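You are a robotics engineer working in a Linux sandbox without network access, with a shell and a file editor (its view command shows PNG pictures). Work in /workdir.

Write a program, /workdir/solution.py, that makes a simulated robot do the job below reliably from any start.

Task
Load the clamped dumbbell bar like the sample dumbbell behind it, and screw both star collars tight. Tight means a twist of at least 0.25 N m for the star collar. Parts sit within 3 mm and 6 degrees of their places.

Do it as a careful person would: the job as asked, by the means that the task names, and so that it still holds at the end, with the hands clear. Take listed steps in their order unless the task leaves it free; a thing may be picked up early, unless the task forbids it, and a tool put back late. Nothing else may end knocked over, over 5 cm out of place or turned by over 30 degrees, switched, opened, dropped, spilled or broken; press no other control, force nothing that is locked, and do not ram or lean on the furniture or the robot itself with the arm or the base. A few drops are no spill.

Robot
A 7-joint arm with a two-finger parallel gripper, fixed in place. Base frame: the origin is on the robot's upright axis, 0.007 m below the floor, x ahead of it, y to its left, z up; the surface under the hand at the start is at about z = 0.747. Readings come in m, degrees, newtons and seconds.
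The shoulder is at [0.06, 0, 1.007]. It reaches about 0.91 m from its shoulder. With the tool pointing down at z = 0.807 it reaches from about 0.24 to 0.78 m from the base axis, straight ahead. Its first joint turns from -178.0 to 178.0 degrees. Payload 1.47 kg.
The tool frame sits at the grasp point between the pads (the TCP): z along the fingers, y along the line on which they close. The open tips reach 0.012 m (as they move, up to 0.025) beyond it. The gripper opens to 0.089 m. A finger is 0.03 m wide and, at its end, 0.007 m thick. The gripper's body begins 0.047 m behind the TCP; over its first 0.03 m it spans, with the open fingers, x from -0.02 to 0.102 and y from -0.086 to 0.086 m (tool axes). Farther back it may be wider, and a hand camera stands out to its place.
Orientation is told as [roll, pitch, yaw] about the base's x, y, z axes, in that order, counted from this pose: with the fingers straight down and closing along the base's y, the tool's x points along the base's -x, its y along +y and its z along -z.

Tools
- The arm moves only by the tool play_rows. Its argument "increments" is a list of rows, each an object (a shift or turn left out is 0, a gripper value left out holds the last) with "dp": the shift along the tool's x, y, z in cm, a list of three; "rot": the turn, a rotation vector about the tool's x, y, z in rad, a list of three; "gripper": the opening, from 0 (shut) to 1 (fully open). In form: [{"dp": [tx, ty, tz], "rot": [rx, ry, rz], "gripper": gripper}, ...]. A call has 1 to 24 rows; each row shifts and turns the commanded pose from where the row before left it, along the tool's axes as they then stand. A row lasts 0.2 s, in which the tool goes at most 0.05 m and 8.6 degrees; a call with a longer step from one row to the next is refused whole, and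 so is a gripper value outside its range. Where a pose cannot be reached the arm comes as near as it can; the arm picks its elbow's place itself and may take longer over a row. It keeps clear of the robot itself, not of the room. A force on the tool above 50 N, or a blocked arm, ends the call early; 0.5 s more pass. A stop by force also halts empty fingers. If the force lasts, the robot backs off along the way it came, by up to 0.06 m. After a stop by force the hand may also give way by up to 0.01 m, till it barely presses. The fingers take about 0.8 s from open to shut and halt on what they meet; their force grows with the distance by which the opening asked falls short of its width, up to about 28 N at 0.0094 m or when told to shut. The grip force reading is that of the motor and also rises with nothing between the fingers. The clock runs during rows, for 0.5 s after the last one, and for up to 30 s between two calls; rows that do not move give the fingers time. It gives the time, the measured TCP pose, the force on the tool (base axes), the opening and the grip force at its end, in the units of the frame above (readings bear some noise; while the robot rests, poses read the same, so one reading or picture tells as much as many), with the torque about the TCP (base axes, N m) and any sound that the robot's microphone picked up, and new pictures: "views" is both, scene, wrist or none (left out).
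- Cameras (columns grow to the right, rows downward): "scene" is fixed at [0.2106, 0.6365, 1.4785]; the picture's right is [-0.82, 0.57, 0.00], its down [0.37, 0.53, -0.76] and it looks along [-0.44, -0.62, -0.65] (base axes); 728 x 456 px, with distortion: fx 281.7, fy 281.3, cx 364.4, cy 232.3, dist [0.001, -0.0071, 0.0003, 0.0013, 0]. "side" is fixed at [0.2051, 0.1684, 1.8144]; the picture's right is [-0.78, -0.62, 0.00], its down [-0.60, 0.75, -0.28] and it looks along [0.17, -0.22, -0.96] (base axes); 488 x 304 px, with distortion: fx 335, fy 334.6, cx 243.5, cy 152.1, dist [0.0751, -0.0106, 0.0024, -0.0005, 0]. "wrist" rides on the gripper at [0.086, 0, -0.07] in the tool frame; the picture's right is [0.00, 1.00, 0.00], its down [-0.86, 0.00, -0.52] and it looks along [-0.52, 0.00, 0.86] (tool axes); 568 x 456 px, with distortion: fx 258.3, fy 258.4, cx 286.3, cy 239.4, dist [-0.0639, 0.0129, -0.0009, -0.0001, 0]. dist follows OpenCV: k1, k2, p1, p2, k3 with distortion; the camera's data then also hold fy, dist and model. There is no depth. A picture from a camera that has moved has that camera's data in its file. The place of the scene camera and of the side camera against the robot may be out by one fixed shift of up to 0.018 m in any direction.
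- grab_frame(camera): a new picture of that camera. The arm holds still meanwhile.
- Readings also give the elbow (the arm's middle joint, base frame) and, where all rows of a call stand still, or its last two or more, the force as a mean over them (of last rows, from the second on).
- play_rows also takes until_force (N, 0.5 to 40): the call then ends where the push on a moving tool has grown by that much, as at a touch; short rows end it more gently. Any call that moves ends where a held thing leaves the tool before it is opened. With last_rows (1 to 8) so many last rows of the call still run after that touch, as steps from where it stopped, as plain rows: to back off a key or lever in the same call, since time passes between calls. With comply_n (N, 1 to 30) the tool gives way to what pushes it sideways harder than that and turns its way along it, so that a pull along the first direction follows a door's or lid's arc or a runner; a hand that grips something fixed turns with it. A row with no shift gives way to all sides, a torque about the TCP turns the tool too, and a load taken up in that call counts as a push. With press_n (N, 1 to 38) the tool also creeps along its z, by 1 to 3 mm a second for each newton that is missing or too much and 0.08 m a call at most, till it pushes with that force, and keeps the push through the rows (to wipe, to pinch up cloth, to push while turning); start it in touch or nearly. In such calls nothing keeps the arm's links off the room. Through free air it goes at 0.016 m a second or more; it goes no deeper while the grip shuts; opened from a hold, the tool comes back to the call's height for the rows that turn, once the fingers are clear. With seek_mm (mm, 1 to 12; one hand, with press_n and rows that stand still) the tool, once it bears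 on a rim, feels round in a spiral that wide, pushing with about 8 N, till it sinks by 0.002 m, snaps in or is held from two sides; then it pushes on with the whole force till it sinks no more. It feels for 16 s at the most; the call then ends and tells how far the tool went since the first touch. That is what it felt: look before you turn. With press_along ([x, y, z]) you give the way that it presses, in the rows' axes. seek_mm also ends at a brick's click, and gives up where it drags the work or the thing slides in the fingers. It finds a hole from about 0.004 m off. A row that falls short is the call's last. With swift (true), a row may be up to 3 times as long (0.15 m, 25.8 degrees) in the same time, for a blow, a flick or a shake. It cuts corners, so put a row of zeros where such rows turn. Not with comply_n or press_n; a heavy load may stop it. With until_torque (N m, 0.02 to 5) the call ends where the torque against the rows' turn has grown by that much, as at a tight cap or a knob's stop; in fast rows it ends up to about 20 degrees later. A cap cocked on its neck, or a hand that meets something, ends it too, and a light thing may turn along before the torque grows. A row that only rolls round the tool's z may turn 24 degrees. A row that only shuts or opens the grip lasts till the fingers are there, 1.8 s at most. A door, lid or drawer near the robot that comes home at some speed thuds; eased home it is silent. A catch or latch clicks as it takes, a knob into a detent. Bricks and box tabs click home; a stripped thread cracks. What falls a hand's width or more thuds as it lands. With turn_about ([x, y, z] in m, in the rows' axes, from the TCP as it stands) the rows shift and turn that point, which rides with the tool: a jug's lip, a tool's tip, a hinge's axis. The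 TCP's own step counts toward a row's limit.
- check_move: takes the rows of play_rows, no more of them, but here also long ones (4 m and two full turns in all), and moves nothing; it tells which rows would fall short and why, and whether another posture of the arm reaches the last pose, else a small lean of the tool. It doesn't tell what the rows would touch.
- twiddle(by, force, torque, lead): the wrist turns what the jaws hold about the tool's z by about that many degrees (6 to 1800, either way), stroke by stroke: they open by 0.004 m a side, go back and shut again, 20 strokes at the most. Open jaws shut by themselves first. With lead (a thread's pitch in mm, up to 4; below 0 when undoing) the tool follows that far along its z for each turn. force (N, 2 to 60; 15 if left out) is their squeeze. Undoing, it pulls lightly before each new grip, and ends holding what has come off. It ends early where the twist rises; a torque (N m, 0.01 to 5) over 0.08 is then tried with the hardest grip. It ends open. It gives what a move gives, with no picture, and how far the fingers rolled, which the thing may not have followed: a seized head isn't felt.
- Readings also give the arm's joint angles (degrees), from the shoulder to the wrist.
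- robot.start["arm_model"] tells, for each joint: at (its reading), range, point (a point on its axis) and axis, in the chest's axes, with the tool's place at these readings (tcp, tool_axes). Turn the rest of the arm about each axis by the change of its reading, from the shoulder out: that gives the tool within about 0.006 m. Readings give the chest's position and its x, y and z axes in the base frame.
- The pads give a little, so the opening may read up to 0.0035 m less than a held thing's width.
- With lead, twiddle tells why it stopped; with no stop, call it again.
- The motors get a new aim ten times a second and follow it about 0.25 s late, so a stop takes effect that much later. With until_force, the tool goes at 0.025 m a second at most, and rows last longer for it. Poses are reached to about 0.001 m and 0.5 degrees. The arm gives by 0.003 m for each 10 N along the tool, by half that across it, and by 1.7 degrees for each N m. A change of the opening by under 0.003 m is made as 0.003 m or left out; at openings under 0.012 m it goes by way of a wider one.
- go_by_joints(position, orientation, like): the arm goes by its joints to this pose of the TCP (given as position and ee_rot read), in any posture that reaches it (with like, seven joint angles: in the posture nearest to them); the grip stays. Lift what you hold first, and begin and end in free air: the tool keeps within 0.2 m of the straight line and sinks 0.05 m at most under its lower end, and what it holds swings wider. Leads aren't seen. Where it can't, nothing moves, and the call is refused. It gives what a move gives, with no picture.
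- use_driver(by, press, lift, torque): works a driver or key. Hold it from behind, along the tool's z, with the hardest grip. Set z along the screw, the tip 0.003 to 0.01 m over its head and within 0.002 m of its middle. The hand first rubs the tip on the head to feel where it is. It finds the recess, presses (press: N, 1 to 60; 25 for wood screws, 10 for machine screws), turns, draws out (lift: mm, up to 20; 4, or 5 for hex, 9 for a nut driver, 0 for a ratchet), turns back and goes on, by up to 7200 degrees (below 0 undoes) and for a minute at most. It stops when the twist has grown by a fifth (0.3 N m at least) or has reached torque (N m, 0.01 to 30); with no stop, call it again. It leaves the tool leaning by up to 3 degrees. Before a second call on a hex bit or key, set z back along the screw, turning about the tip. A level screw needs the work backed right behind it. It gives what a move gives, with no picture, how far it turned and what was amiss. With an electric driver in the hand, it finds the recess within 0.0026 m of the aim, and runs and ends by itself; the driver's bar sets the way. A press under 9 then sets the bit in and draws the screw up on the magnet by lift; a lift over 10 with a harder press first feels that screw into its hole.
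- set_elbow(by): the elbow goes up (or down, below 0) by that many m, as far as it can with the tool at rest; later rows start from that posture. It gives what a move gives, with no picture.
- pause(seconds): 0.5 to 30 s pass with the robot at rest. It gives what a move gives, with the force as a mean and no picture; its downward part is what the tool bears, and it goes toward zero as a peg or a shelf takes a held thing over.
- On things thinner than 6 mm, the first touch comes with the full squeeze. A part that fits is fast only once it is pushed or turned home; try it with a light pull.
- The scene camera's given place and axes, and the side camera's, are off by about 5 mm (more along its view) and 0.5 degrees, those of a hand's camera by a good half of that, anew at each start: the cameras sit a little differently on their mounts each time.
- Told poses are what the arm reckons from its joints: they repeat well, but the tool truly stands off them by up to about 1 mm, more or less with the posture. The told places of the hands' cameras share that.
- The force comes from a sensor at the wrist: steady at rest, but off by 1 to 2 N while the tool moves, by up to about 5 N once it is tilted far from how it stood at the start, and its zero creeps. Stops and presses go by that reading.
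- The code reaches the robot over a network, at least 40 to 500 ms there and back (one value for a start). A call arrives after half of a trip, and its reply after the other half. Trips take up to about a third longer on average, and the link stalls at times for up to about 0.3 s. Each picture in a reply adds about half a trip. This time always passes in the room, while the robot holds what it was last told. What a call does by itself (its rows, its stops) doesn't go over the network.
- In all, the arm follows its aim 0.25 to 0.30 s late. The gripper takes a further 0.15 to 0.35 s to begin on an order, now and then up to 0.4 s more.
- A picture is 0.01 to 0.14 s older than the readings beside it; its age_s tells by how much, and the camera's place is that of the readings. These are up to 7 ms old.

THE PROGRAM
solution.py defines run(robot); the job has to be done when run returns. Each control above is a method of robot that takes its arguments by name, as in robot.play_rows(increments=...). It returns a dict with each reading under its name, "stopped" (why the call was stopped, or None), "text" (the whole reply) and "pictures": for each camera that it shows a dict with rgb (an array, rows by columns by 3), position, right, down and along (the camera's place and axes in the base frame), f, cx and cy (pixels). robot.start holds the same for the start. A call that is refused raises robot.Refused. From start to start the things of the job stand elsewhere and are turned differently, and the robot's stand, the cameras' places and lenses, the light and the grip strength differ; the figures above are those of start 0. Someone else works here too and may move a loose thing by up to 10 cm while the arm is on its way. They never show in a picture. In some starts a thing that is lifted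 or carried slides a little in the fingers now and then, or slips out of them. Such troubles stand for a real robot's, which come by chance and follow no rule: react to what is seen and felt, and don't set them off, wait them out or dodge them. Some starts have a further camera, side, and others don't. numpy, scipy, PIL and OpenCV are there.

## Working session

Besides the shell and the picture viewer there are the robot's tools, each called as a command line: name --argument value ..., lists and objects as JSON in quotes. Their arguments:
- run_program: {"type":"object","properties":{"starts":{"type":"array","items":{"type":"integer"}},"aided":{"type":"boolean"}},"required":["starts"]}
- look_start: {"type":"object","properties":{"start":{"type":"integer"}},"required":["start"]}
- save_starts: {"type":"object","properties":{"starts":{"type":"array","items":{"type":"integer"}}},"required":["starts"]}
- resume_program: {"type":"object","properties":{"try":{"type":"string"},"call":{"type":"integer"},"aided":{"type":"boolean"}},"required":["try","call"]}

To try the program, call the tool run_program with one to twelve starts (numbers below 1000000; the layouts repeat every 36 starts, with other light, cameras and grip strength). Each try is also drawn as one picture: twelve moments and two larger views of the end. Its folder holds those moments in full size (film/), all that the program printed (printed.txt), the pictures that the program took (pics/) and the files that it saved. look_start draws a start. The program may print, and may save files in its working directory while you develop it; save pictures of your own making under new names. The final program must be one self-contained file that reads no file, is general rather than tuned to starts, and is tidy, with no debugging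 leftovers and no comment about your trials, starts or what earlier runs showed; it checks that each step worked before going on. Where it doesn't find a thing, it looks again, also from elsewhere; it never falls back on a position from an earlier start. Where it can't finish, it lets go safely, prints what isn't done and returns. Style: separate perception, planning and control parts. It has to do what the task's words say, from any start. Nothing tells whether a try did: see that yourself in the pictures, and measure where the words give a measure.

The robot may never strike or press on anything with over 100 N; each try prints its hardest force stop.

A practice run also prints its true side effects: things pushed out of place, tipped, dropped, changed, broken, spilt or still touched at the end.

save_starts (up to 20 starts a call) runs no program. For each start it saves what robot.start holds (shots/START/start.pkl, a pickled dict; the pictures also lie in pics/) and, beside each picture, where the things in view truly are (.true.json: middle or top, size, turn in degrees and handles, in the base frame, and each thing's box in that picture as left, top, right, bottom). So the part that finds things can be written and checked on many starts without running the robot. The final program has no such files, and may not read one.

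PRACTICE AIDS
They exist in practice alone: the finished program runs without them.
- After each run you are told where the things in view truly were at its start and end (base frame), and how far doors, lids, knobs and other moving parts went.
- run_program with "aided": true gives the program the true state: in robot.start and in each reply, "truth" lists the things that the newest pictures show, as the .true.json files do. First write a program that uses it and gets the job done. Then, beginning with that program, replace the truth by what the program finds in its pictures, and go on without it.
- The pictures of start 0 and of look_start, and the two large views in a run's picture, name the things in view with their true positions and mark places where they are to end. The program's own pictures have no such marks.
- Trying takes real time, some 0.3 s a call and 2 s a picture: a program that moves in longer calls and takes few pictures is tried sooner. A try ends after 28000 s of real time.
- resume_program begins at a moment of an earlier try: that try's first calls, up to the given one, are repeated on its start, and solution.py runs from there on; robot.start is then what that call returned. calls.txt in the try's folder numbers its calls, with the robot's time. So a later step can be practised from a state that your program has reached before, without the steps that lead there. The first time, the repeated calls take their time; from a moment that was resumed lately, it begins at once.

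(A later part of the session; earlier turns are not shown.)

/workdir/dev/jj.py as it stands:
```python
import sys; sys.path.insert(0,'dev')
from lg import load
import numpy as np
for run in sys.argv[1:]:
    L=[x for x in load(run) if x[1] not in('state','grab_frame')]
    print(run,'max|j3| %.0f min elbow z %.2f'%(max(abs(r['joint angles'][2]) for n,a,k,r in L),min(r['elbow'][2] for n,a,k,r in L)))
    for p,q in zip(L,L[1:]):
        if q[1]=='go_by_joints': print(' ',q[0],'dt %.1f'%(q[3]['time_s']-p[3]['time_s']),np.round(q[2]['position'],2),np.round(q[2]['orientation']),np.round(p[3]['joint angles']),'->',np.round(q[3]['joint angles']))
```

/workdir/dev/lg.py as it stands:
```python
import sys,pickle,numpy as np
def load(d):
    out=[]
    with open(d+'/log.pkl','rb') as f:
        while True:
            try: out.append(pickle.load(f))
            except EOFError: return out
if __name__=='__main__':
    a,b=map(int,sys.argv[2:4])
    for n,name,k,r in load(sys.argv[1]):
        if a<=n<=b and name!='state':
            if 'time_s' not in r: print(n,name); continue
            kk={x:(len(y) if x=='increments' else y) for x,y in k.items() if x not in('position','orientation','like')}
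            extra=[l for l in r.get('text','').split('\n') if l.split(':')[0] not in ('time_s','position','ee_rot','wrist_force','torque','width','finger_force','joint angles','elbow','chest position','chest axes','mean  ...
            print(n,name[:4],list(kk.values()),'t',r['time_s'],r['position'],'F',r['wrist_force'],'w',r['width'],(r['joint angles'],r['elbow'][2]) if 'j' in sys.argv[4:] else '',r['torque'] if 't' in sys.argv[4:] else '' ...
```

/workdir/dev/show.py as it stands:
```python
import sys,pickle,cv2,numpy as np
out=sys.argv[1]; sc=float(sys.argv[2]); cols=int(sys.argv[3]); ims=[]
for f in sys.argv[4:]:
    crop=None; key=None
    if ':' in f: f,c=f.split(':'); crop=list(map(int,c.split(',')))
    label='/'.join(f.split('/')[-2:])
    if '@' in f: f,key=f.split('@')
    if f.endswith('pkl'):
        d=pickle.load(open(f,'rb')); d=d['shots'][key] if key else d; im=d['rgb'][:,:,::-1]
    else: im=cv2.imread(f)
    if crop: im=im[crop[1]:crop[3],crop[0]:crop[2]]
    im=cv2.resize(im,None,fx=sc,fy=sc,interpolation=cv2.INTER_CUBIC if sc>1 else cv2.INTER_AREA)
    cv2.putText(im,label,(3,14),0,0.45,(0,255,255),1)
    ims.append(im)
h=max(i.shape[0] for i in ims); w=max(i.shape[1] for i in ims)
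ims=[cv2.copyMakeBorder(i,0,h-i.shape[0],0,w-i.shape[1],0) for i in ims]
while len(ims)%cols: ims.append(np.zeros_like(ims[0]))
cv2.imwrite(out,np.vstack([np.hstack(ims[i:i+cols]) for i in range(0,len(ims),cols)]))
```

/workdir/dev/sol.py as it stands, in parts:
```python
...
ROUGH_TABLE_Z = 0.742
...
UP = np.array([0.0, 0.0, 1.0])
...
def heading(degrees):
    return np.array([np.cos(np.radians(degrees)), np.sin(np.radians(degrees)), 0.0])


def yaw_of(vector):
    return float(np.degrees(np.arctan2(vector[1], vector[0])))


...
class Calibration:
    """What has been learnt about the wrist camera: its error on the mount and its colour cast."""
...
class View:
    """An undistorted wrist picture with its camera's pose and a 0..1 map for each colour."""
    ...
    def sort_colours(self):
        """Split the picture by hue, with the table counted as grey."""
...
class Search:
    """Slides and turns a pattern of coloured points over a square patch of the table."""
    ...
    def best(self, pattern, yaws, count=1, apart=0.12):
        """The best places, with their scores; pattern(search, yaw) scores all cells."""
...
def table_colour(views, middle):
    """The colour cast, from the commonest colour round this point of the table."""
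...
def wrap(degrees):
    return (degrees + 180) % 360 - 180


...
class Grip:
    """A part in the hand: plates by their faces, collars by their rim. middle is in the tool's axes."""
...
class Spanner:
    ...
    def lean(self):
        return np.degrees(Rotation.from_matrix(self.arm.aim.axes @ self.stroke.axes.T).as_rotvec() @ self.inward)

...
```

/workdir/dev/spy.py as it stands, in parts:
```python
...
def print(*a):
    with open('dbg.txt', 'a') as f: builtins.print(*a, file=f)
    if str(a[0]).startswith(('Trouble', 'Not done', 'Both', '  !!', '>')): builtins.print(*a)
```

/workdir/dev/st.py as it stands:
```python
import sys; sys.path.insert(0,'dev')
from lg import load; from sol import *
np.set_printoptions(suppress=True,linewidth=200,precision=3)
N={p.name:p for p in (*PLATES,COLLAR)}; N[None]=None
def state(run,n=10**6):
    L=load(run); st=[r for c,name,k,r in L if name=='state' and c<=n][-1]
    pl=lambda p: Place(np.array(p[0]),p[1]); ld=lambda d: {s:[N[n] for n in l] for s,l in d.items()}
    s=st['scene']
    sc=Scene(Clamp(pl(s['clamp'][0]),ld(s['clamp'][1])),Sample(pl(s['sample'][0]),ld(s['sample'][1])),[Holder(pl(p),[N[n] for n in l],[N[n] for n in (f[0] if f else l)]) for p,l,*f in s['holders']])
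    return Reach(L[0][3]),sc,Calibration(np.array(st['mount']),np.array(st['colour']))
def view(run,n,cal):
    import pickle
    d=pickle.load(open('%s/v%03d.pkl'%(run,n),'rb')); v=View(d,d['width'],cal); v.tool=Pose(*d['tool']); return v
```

View /workdir/tmp/a.png

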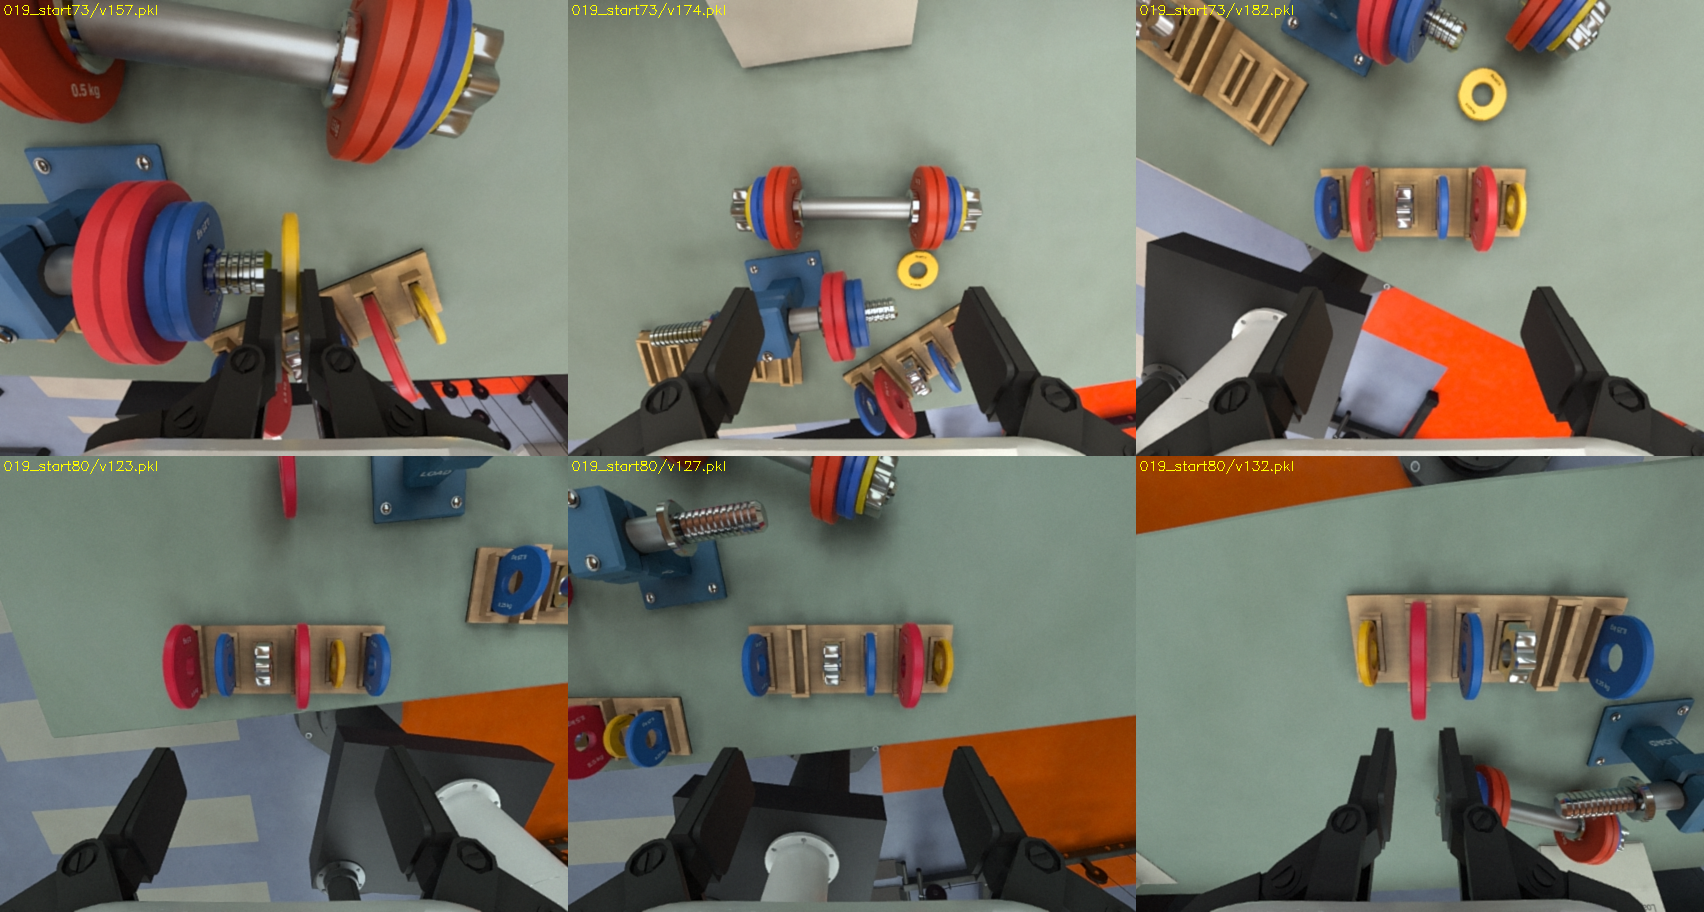

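```bash
cd /workdir && head -8 runs/019_start75/dbg.txt; python dev/lg.py runs/019_start75 0 16 j | cut -c1-170;  head -6 runs/019_start79/dbg.txt; python dev/jj.py runs/019_start7[2468] runs/019_start8[124] | grep runs; grep -A9 "putting on a collar" runs/019_start74/dbg.txt | grep -E "==|pull|Trouble|!!"|cut -c1-120;  grep -A6 "putting on a collar" runs/019_start82/dbg.txt | grep -E "collar|pull"; grep -h pull runs/019_start{72,78,81,84}/dbg.txt
```

```text
== t=0 call 0 finding the things ()
overview 25 0.28
overview -25 0.14
overview 70 0.26
overview -70 0.14
Trouble in finding the things: it found no way there; nothing moved.
== t=21 call 14 finding the things ()
overview 25 0.28
0 star [] t 0.0 [0.0346, 0.5104, 1.1013] F [0.0, 0.0, 0.0] w 0.0888 ([92.7, 7.3, 0.2, 86.1, -0.1, 86.7, -87.2], 1.2911)  
1 play [1] t 0.9 [0.0346, 0.5104, 1.1013] F [0.0, 0.1, 0.1] w 0.0888 ([92.7, 7.3, 0.2, 86.1, -0.1, 86.7, -87.2], 1.2911)  
2 go_b [] t 3.6 [0.4766, 0.194, 1.1823] F [0.7, -0.4, -0.6] w 0.0888 ([24.5, -26.9, 0.4, 120.5, 0.0, 53.3, 0.2], 1.2918)  
3 play [3] t 4.9 [0.4762, 0.1946, 1.182] F [0.8, -0.1, -0.7] w 0.0888 ([24.6, -26.8, 0.5, 120.5, 0.0, 53.3, 0.2], 1.2918)  
4 grab_frame
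5 go_b [] t 7.8 [0.477, -0.1931, 1.1819] F [1.1, -0.1, -0.8] w 0.0888 ([-24.2, -26.8, -0.4, 120.6, -0.6, 53.3, 0.4], 1.2922)  
6 play [3] t 9.9 [0.4766, -0.1948, 1.1819] F [1.1, -0.3, -0.6] w 0.0888 ([-24.2, -26.8, -0.6, 120.5, -0.5, 53.2, 0.2], 1.2919)  
7 grab_frame
8 go_b [] t 13.7 [0.2178, 0.4318, 1.1818] F [0.3, 0.0, -0.6] w 0.0888 ([68.0, -26.9, 1.5, 120.7, 1.2, 53.1, -1.0], 1.2921)  
9 play [3] t 15.7 [0.2171, 0.4328, 1.1818] F [0.1, -0.2, -0.7] w 0.0888 ([68.0, -26.8, 1.6, 120.6, 1.1, 53.1, -0.9], 1.2921)  
10 grab_frame
11 go_b [] t 19.5 [0.2169, -0.4323, 1.1821] F [0.6, -0.1, -0.2] w 0.0888 ([-67.9, -26.6, -1.6, 120.1, -1.1, 53.7, 0.7], 1.292)  
12 play [3] t 20.8 [0.217, -0.4323, 1.1821] F [0.6, 0.0, -0.2] w 0.0888 ([-67.9, -26.6, -1.6, 120.2, -1.2, 53.7, 0.7], 1.292)  
13 grab_frame
15 play [1] t 22.1 [0.217, -0.4322, 1.1821] F [0.8, 0.0, -0.5] w 0.0888 ([-67.9, -26.6, -1.6, 120.2, -1.2, 53.7, 0.7], 1.292)  
16 go_b [] t 24.8 [0.4768, 0.1947, 1.1821] F [0.5, -0.3, -0.8] w 0.0888 ([24.1, -26.7, 0.7, 120.3, 0.4, 53.5, -0.2], 1.2919)  
== t=0 call 0 finding the things ()
overview 25 0.35
overview 61 0.29
overview -25 0.14
overview 70 0.23
overview -70 0.14
runs/019_start72 max|j3| 53 min elbow z 1.08
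runs/019_start74 max|j3| 40 min elbow z 1.09
runs/019_start76 max|j3| 34 min elbow z 1.17
runs/019_start78 max|j3| 44 min elbow z 1.09
runs/019_start81 max|j3| 35 min elbow z 1.10
runs/019_start82 max|j3| 39 min elbow z 1.09
runs/019_start84 max|j3| 40 min elbow z 1.10
== t=346 call 163 putting on a collar (-1,)
  pull -0.2 False -11.4
Trouble in putting on a collar: the thread has not caught.
== t=418 call 195 putting on a collar (-1,)
== t=778 call 363 putting on a collar (1,)
  pull 0.3 True -0.1
== t=831 call 386 tightening a collar (1,)
== t=330 call 163 putting on a collar (-1,)
  pull 0.0 True -1.1
== t=643 call 306 putting on a collar (1,)
  pull 0.2 False -11.3
Trouble in putting on a collar: the thread has not caught.
== t=717 call 337 putting on a collar (1,)
  pull -0.9 True -0.4
  pull -0.2 True -0.1
  pull 0.5 True -1.1
  pull -0.5 True -0.9
  pull 0.4 True -1.0
  pull -0.8 True -1.0
  pull -0.0 True -1.0
```

```bash
cd /workdir && python dev/show.py tmp/a.png 1 3 runs/019_start75/v004.pkl runs/019_start75/v010.pkl runs/019_start79/v007.pkl; python dev/lg.py runs/019_start74 178 190 t | cut -c1-140; echo; python dev/lg.py runs/019_start82 320 328 t | cut -c1-140; python dev/lg.py runs/019_start74 0 1000 | grep "stops so far" | head -1 | cut -c1-300; grep -E "stroke|twist" runs/019_start74/dbg.txt | sed -E 's/ +/ /g; s/\[.*//; s/stroke //' | tr '\n' ';' | cut -c1-2200
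```

```text
178 play [2] t 380.6 [0.5606, 0.2821, 0.8463] F [0.6, 1.5, 0.6] w 0.05  [-0.29, 0.13, -0.03] 
179 play [7, 5] t 382.6 [0.555, 0.2883, 0.8459] F [1.1, 1.1, -0.4] w 0.05  [-0.3, 0.12, -0.04] ["stopped in row 6: the force on the tool cha
180 play [2] t 383.6 [0.5604, 0.2833, 0.8469] F [0.7, 1.2, 0.6] w 0.05  [-0.26, 0.16, -0.01] 
181 play [2] t 384.7 [0.5602, 0.2834, 0.8469] F [0.7, 1.3, 0.7] w 0.05  [-0.28, 0.17, -0.01] 
182 play [7, 5] t 386.7 [0.5531, 0.2915, 0.8456] F [0.6, 2.0, 0.5] w 0.05  [-0.31, 0.18, -0.04] ["stopped in row 7: the force on the tool ch
183 play [14, 0.3] t 389.2 [0.5559, 0.2922, 0.8463] F [0.1, -0.1, -1.3] w 0.05  [0.01, -0.01, 0.01] ['stopped in row 6: the torque grew by t
184 play [1] t 390.1 [0.5557, 0.2921, 0.8463] F [0.3, -0.2, -1.0] w 0.05  [0.02, 0.02, 0.02] 
185 play [13, 8] t 393.4 [0.563, 0.2833, 0.8466] F [0.0, -0.3, -0.8] w 0.05  [0.04, -0.02, 0.01] 
186 play [4] t 394.9 [0.5631, 0.2833, 0.8471] F [0.2, -0.2, -1.1] w 0.05  [0.03, -0.01, 0.01] 
187 play [5] t 396.6 [0.5634, 0.2838, 0.8468] F [-0.1, -0.3, -1.1] w 0.05  [0.04, -0.04, 0.01] 
188 play [19, 12] t 401.0 [0.5638, 0.2837, 0.9402] F [0.2, -0.2, -1.5] w 0.05  [0.05, 0.01, 0.01] 
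189 play [14] t 404.5 [0.2526, 0.4062, 0.94] F [0.3, -0.4, -1.3] w 0.05  [0.06, 0.03, 0.02] 
190 go_b [] t 405.7 [0.2526, 0.4074, 0.9397] F [0.2, -0.3, -1.3] w 0.05  [0.06, 0.01, 0.01] 

320 play [3] t 678.3 [0.361, 0.6298, 0.8448] F [-0.2, 0.0, -1.9] w 0.0499  [0.01, -0.03, -0.02] 
321 play [5] t 679.9 [0.362, 0.6297, 0.8449] F [-0.2, -0.2, -2.0] w 0.0499  [0.03, -0.03, -0.02] 
322 play [2] t 680.8 [0.363, 0.6294, 0.8443] F [-0.2, -0.1, -1.8] w 0.0499  [0.01, -0.02, -0.02] 
323 play [7, 5] t 682.6 [0.3708, 0.6188, 0.8429] F [1.0, -3.3, -3.5] w 0.0499  [0.16, 0.03, 0.08] ["stopped in row 6: the force on the tool 
324 play [11, 0.3] t 683.6 [0.3697, 0.621, 0.8432] F [-0.4, 0.5, -2.0] w 0.0499  [-0.04, -0.03, -0.02] ['stopped in row 3: the torque grew b
325 play [1] t 684.4 [0.3694, 0.6203, 0.8426] F [-0.7, -0.8, -3.2] w 0.0499  [0.04, -0.02, -0.02] 
326 play [13, 8] t 687.8 [0.3617, 0.6291, 0.8422] F [-0.1, -0.4, -2.0] w 0.0499  [0.05, -0.01, -0.02] 
327 play [4] t 689.2 [0.3616, 0.6291, 0.8447] F [0.1, -0.4, -2.0] w 0.0499  [0.06, 0.02, -0.02] 
328 play [5] t 690.8 [0.3609, 0.6284, 0.8444] F [0.0, -0.1, -1.9] w 0.0499  [0.02, 0.0, -0.02] 
230 play [7, 5] t 483.3 [0.5532, 0.2929, 0.8438] F [-0.6, 2.3, 1.6] w 0.0497   ['stops so far: 1, the hardest at 50 N', 'stopped in row 7: the force on the tool passed its limit at 50 N (the readings are from after the stop); the commanded pose is now the measured one']
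 twist 0.19 w=55.6; twist 0.20 w=55.6; twist 0.20 w=55.6; twist 0.23 w=55.6; twist 0.23 w=55.6; twist 0.23 w=55.6; twist 0.23 w=55.6; twist 0.20 w=55.6; twist 0.22 w=55.6; twist 0.24 w=55.6; twist 0.26 w=55.6; twist 0.27 w=55.6; twist 0.22 w=55.6; twist 0.27 w=55.6; twist 0.27 w=55.6; twist 0.28 w=55.6; w=55.6 lean 22 left 16.9 twist 0.28 ; twist 0.21 w=54.2; twist 0.20 w=54.2; twist 0.20 w=54.2; twist 0.19 w=54.2; twist 0.22 w=54.2; twist 0.18 w=54.2; twist 0.19 w=54.2; twist 0.21 w=54.2; twist 0.22 w=54.2; twist 0.22 w=54.2; twist 0.24 w=54.2; twist 0.27 w=54.2; twist 0.26 w=54.2; twist 0.26 w=54.2; twist 0.29 w=54.2; twist 0.27 w=54.2; w=54.2 lean 19 left 15.8 twist 0.27 ; twist 0.24 w=50.0; twist 0.22 w=50.0; twist 0.24 w=50.0; twist 0.21 w=50.0; twist 0.24 w=50.0; twist 0.27 w=50.0; twist 0.27 w=50.0; twist 0.31 w=50.0; twist 0.32 w=50.0; twist 0.32 w=50.0; twist 0.34 w=50.0; twist 0.35 w=50.0; twist 0.34 w=50.0; twist 0.36 w=50.0; twist 0.35 w=50.0; twist 0.37 w=50.0; w=50.0 lean 28 left 14.8 twist 0.37 ; twist 0.19 w=50.0; twist 0.19 w=50.0; twist 0.21 w=50.0; twist 0.17 w=50.0; twist 0.18 w=50.0; twist 0.24 w=50.0; twist 0.25 w=50.0; twist 0.23 w=50.0; twist 0.23 w=50.0; twist 0.25 w=50.0; twist 0.27 w=50.0; twist 0.25 w=50.0; twist 0.24 w=50.0; twist 0.25 w=50.0; twist 0.26 w=50.0; twist 0.28 w=50.0; w=52.8 lean 24 left 13.8 twist 0.28 ; twist 0.20 w=53.9; twist 0.21 w=53.9; twist 0.20 w=53.9; twist 0.23 w=53.9; twist 0.28 w=53.9; twist 0.26 w=53.9; twist 0.27 w=53.9; twist 0.27 w=53.9; twist 0.29 w=53.9; twist 0.23 w=53.9; twist 0.24 w=53.9; twist 0.25 w=53.9; twist 0.28 w=53.9; twist 0.28 w=53.9; twist 0.28 w=53.9; twist 0.28 w=53.9; w=54.2 lean 24 left 12.7 twist 0.28 ; twist 0.17 w=55.6; twist 0.21 w=55.6; twist 0.24 w=55.6; twist 0.24 w=55.6; twist 0.22 w=55.6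; twist 0.25 w=55.6; twist 0.23 w=55.6; twist 0.20 w=55.6; twist 0.24 w=55.6; twist 0.28 w=55.6; twist 0.28 w=55.6; twist 0.25 w=55.6; twist 0.28 w=55.6; twist 0.28 w=55.6; twist 0.27 w=55.6; twist 0.29 w=55.6; w=55.6 lean 23 left 11.7 twist 0.29 ; twist 0.18 w=55.6; twist 0.17 w=55.6; twist 0.19 w=55.6; twist 0.18 w=55.6; twist 0.18 w=55.6; twist 0.16 w=55.6; twist 0.16 w=55.6; twist 0.14 w=5
```

View /workdir/tmp/a.png

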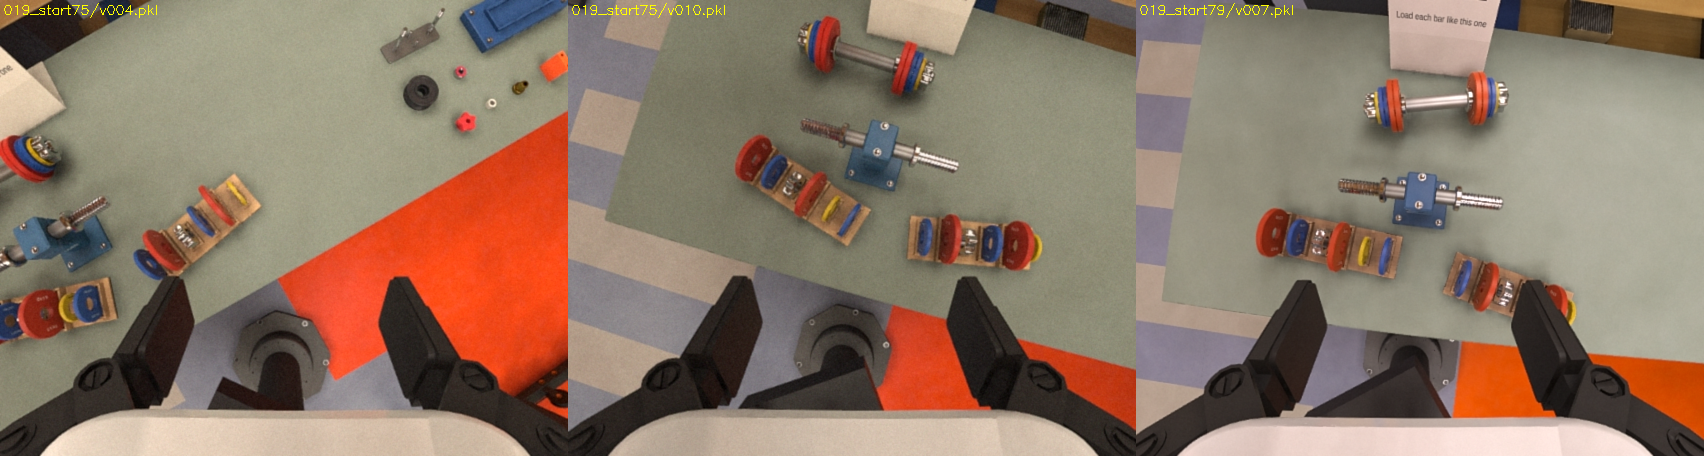

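```bash
cd /workdir
cat > dev/nip.py <<'E'
import sys,re
for run in sys.argv[1:]:
    L=open(run+'/dbg.txt').read().split('\n'); n=0
    for i,l in enumerate(L):
        if l.startswith('  stroke'):
            n+=1
            if not (L[i+1].startswith('  stroke') or L[i+1].startswith('    twist')):
                j=i-1; t=[]
                while L[j].startswith('    twist'): t.insert(0,L[j].split()[1]); j-=1
                print(run[5:],n,' '.join(t),'|',l[2:60]); n=0
E
python dev/nip.py runs/019_start{72,74,81,82,84}
cat > tmp/e3.py <<'E'
from st import *
import glob,pickle
lay=pickle.load(open('dev/layouts.pkl','rb')); print(lay[0])
E
dev/py tmp/e3.py | cut -c1-600
```

```text
019_start72 18 -0.18 0.46 0.54 0.46 0.03 0.70 0.82 | stroke w=49.7 lean -5 left 0.0 twist 0.82 [-2.1  3.5 -1.5]
019_start72 18 0.61 0.23 0.33 0.77 0.46 0.17 0.76 | stroke w=50.0 lean -32 left 0.0 twist 0.76 [ 3.6 -3.2  0.9
019_start74 23 -0.22 0.12 -0.09 0.56 0.78 0.75 | stroke w=55.6 lean 16 left 0.0 twist 0.75 [-1.5 -3.7  0.4]
019_start74 20 0.37 0.44 0.71 0.79 0.70 | stroke w=52.5 lean -10 left 0.0 twist 0.70 [ 0.4  2.8 -6.2
019_start81 24 -0.40 0.43 0.32 0.38 -0.07 0.65 0.31 0.50 0.90 0.98 | stroke w=50.2 lean -13 left 0.0 twist 0.98 [-0.1  2.5 -5.7
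019_start81 22 0.67 0.26 0.10 0.04 0.21 0.72 0.97 | stroke w=52.5 lean -5 left 0.0 twist 0.97 [ 3.5 -3.8 -1.1]
019_start82 24 -0.36 -0.18 0.40 0.44 0.46 0.37 0.71 0.40 0.91 0.99 | stroke w=49.9 lean 9 left 0.0 twist 0.99 [ 4.5 -6.2 -3.5] 
019_start82 27 0.56 0.62 0.58 | stroke w=49.9 lean -11 left 0.0 twist 0.58 [ 0.2  2.7 -3.5
019_start84 22 0.31 0.64 0.92 0.47 0.31 0.64 | stroke w=53.6 lean -4 left 0.0 twist 0.64 [-0.8  3.4 -5.5]
019_start84 20 0.25 0.63 0.68 0.06 0.56 | stroke w=52.8 lean -6 left 0.0 twist 0.56 [ 1.4 -3.7 -0.5]
{'clamp': (array([ 0.525, -0.095,  0.747]), np.float64(78.72609847151816)), 'sample': (array([ 0.69 , -0.197,  0.747]), np.float64(83.5571006841521)), 'holders': [(array([ 0.31 , -0.207,  0.747]), 71.97724391848033, ['yellow', 'red', 'blue', 'collar', 'red', 'blue']), (array([0.423, 0.152, 0.747]), 48.32312044513544, ['blue', 'yellow', 'red', 'collar', 'blue', 'red'])]}
```

```bash
cd /workdir && cat > tmp/e3.py <<'E'
from st import *
import glob,pickle,time
lay=pickle.load(open('dev/layouts.pkl','rb'))
for run in sorted(glob.glob('runs/019_*')+glob.glob('runs/014_*')+['runs/012_start23']):
    n=int(run.split('start')[1]); true=lay[n%36]['clamp']; seen=set()
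    for f in sorted(glob.glob(run+'/v0[01]*.pkl')):
        d=pickle.load(open(f,'rb'))
        if d['tool'][0][2]<1.15: continue
        pos=d['tool'][0]; b=round(yaw_of(pos-(0.06,0,0)))
        if b in seen: continue
        seen.add(b)
        middle=pos+0.08*heading(b); middle[2]=ROUGH_TABLE_Z
        out=[]
        for wb,zs in ((0,(0,)),(1,(0,)),(1,(-0.008,0.008))):
            cal=Calibration(); v=View(d,d['width'],cal)
            if wb: cal.table_colour=table_colour([v],middle); v.sort_colours()
            t=time.time()
            sc,pl=max((Search([v],middle+z*UP,0.3,0.005).best(clamp_pattern,np.arange(0,180,6))[0] for z in zs),key=lambda x:x[0])
            out.append('%.2f %3.0f %3.0f'%(sc,1000*np.linalg.norm((pl.origin-true[0])[:2]),wrap(2*(pl.yaw-true[1]))/2))
        print(n,b,'off %3.0f'%(yaw_of(true[0]-(0.06,0,0))-b),' | '.join(out),cal.table_colour.round(2))
E
dev/py tmp/e3.py
```

```text
23 25 off  17 0.65   3  -1 | 0.68   3  -1 | 0.67   3  -1 [1.03 1.01 0.96]
23 43 off  -1 0.68   2  -1 | 0.75   5  -1 | 0.77   5  -1 [1.03 1.01 0.95]
39 25 off  41 0.35 104 -78 | 0.37 104 -78 | 0.39 100  60 [1.03 1.04 0.93]
39 59 off   7 0.57   6  -0 | 0.67   6  -0 | 0.68  10  -0 [1.03 1.03 0.93]
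42 25 off  12 0.55   4 -10 | 0.60   8   2 | 0.65   8   2 [0.97 1.08 0.95]
42 36 off   1 0.51   6   2 | 0.56   6   2 | 0.59   6   2 [0.98 1.08 0.94]
44 25 off  -2 0.42   4   4 | 0.67   3  -2 | 0.70   4  -2 [1.07 1.04 0.89]
53 25 off  28 0.48   8  54 | 0.48   8  54 | 0.53  10   6 [0.97 1.03 0.99]
53 53 off   0 0.58   9   6 | 0.58   9   6 | 0.62   5   0 [0.98 1.03 0.99]
72 25 off -36 0.26  23 -67 | 0.28  23 -67 | 0.29  33  89 [1.   1.06 0.94]
72 -25 off  14 0.65   8   5 | 0.70   8  -1 | 0.70   8  -1 [0.98 1.06 0.96]
72 -11 off  -0 0.62  11  -1 | 0.69   7  -1 | 0.70   7  -1 [0.99 1.06 0.95]
73 25 off -24 0.33   4   8 | 0.41   4   8 | 0.44   2   8 [0.99 1.06 0.94]
73 2 off  -1 0.53   4   2 | 0.64   4   2 | 0.67   4   2 [0.99 1.06 0.95]
74 25 off  21 0.61   6  -4 | 0.62   6  -4 | 0.61   6  -4 [0.97 1.07 0.96]
74 47 off  -1 0.59   9  -4 | 0.63   9  -4 | 0.62   9  -4 [0.98 1.07 0.96]
75 25 off  41 0.27 166  66 | 0.36  95  90 | 0.36  94  90 [1.07 1.04 0.89]
75 -25 off  91 0.14 577  60 | 0.41 640  90 | 0.44 635  90 [2.09 0.65 0.26]
75 70 off  -4 0.25  45  72 | 0.57   5  -0 | 0.60   5  -0 [1.07 1.04 0.88]
75 -70 off 136 0.14 869  24 | 0.41 1154  -0 | 0.42 1154  -0 [1.99 0.66 0.35]
76 25 off  41 0.48  19  32 | 0.46  19  32 | 0.47  10  38 [0.94 1.06 1.01]
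76 66 off   0 0.71   6   2 | 0.68   6   2 | 0.70   6   2 [0.95 1.05 0.99]
77 25 off  10 0.69   7 -10 | 0.74   4  -4 | 0.73   6  -4 [1.05 1.02 0.93]
77 35 off   0 0.57   1   2 | 0.67   1  -4 | 0.70   6   2 [1.05 1.02 0.93]
78 25 off  12 0.63  11   2 | 0.57  11   2 | 0.62   5   2 [0.94 1.05 1.01]
78 36 off   1 0.58   6   2 | 0.52   6   2 | 0.55   6   2 [0.95 1.05 1.  ]
79 25 off  36 0.35   5  -1 | 0.46  12  47 | 0.47  15  47 [1.04 1.03 0.93]
79 61 off   0 0.29 240  83 | 0.61   8  -1 | 0.63   8  -1 [1.05 1.03 0.91]
79 -25 off  86 0.14 474  59 | 0.41 782  41 | 0.42 870 -31 [2.19 0.77 0.03]
79 70 off  -9 0.23  14  11 | 0.56   9  -1 | 0.56   9  11 [1.06 1.03 0.91]
79 -70 off 131 0.14 764  23 | 0.43 1091  11 | 0.43 1091  11 [2.08 0.79 0.15]
80 25 off  -2 0.60   3   4 | 0.58   3   4 | 0.61   3   4 [0.94 1.08 0.98]
81 25 off  35 0.50  10  37 | 0.50  10  37 | 0.52  10  37 [0.91 1.1  0.99]
81 60 off   0 0.73   2   1 | 0.71   2   1 | 0.73   6   1 [0.92 1.11 0.97]
82 25 off  26 0.51   2  -4 | 0.51   2  -4 | 0.52   9  -4 [0.97 1.05 0.98]
82 51 off  -0 0.54   9   2 | 0.56   9   2 | 0.56   9   2 [0.98 1.05 0.97]
84 25 off  31 0.48  12 -88 | 0.53  11   2 | 0.53   7  -4 [1.04 1.06 0.9 ]
84 57 off  -1 0.42   9   2 | 0.68   9   2 | 0.68   9   2 [1.05 1.05 0.89]
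```

```bash
cd /workdir
cp -r src tmp/src_019; cat dev/t7.py; python -c "import scipy,cv2,numpy; print(scipy.__version__,cv2.__version__,numpy.__version__)"; nproc
```

```text
import sys,pickle,time; sys.path.insert(0,'dev')
import sol; from sol import *
L=pickle.load(open('dev/layouts.pkl','rb')); N={p.name:p for p in (*PLATES,COLLAR)}; N[None]=None
FULL=[RED,RED,BLUE,BLUE,YELLOW,COLLAR]
if len(sys.argv)>2: FULL=[{p.name[0]:p for p in (*PLATES,COLLAR)}[c] for c in sys.argv[2]]
last=[0]; fb=sol.first_or_best
def spy(o,r):
    x=fb(o,r); last[0]=x[0]; return x
sol.first_or_best=spy
def tl(ax,r=None):
    r=last[0] if r is None else r
    return '%d'%round(np.degrees(np.arccos(min(1,-ax[2,2]))))+('(%.1f)'%r if r<0.5 else '')
for i in eval(sys.argv[1]):
    l=L[i]; t0=time.time()
    reach=Reach(pickle.load(open(f'shots/{i}/start.pkl','rb')))
    sc=Scene(Clamp(Place(*l['clamp'])),Sample(Place(*l['sample']),{-1:FULL,1:FULL}),[Holder(Place(o,y),[N[n] for n in ps],[N[n] for n in ps]) for o,y,ps in l['holders']])
    P=Planner(reach,sc); out=[]
    try:
      for side in P.sides():
        out.append('|')
        for part in FULL:
            if part is COLLAR: st=P.stroke(side); g=st.grip
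            else: g=Grip(part,np.array([0,0,part.reach]))
            for k in range(4):
                src=P.source(g,side); r=P.hindrance(g,side,src)
                if not r: break
                pose=P.on_sample(r[1]) if r[0] is sc.sample else P.frame_hold(r[0])[0]; out.append('SHIFT %s%d %d h%s'%(type(r[0]).__name__,[t is r[0] for t in sc.loose].index(True),1000*np.linalg.norm(r[1]),tl(pose.axes))); r[0].place=Place(r[0].place.origin+r[1],r[0].place.yaw)
            a=tl(src.pose.axes,src.rating); src.holder.parts[src.slot]=None
            if part is COLLAR:
                out.append('C%s %s %d..%d@%d'%(a,'in' if g.middle[0]>0 else 'out',st.first,st.last,st.rest)); sc.clamp.loads[side]+=[COLLAR,COLLAR]; continue
            b=tl(P.offer(g,side)); sc.clamp.loads[side].append(part); c=tl(P.straddle(side,sc.stack_face(side)+0.026).axes)
            if (a,b,c)!=('0','0','0'): out.append(f'{part.name[0]}{a}'+(f'/{b}/{c}' if b+c!='00' else ''))
    except Trouble as e: out.append('!!! '+str(e))
    print(i,' '.join(out),'%.0fs'%(time.time()-t0),flush=True)
1.16.1 4.12.0 2.3.5
2
```

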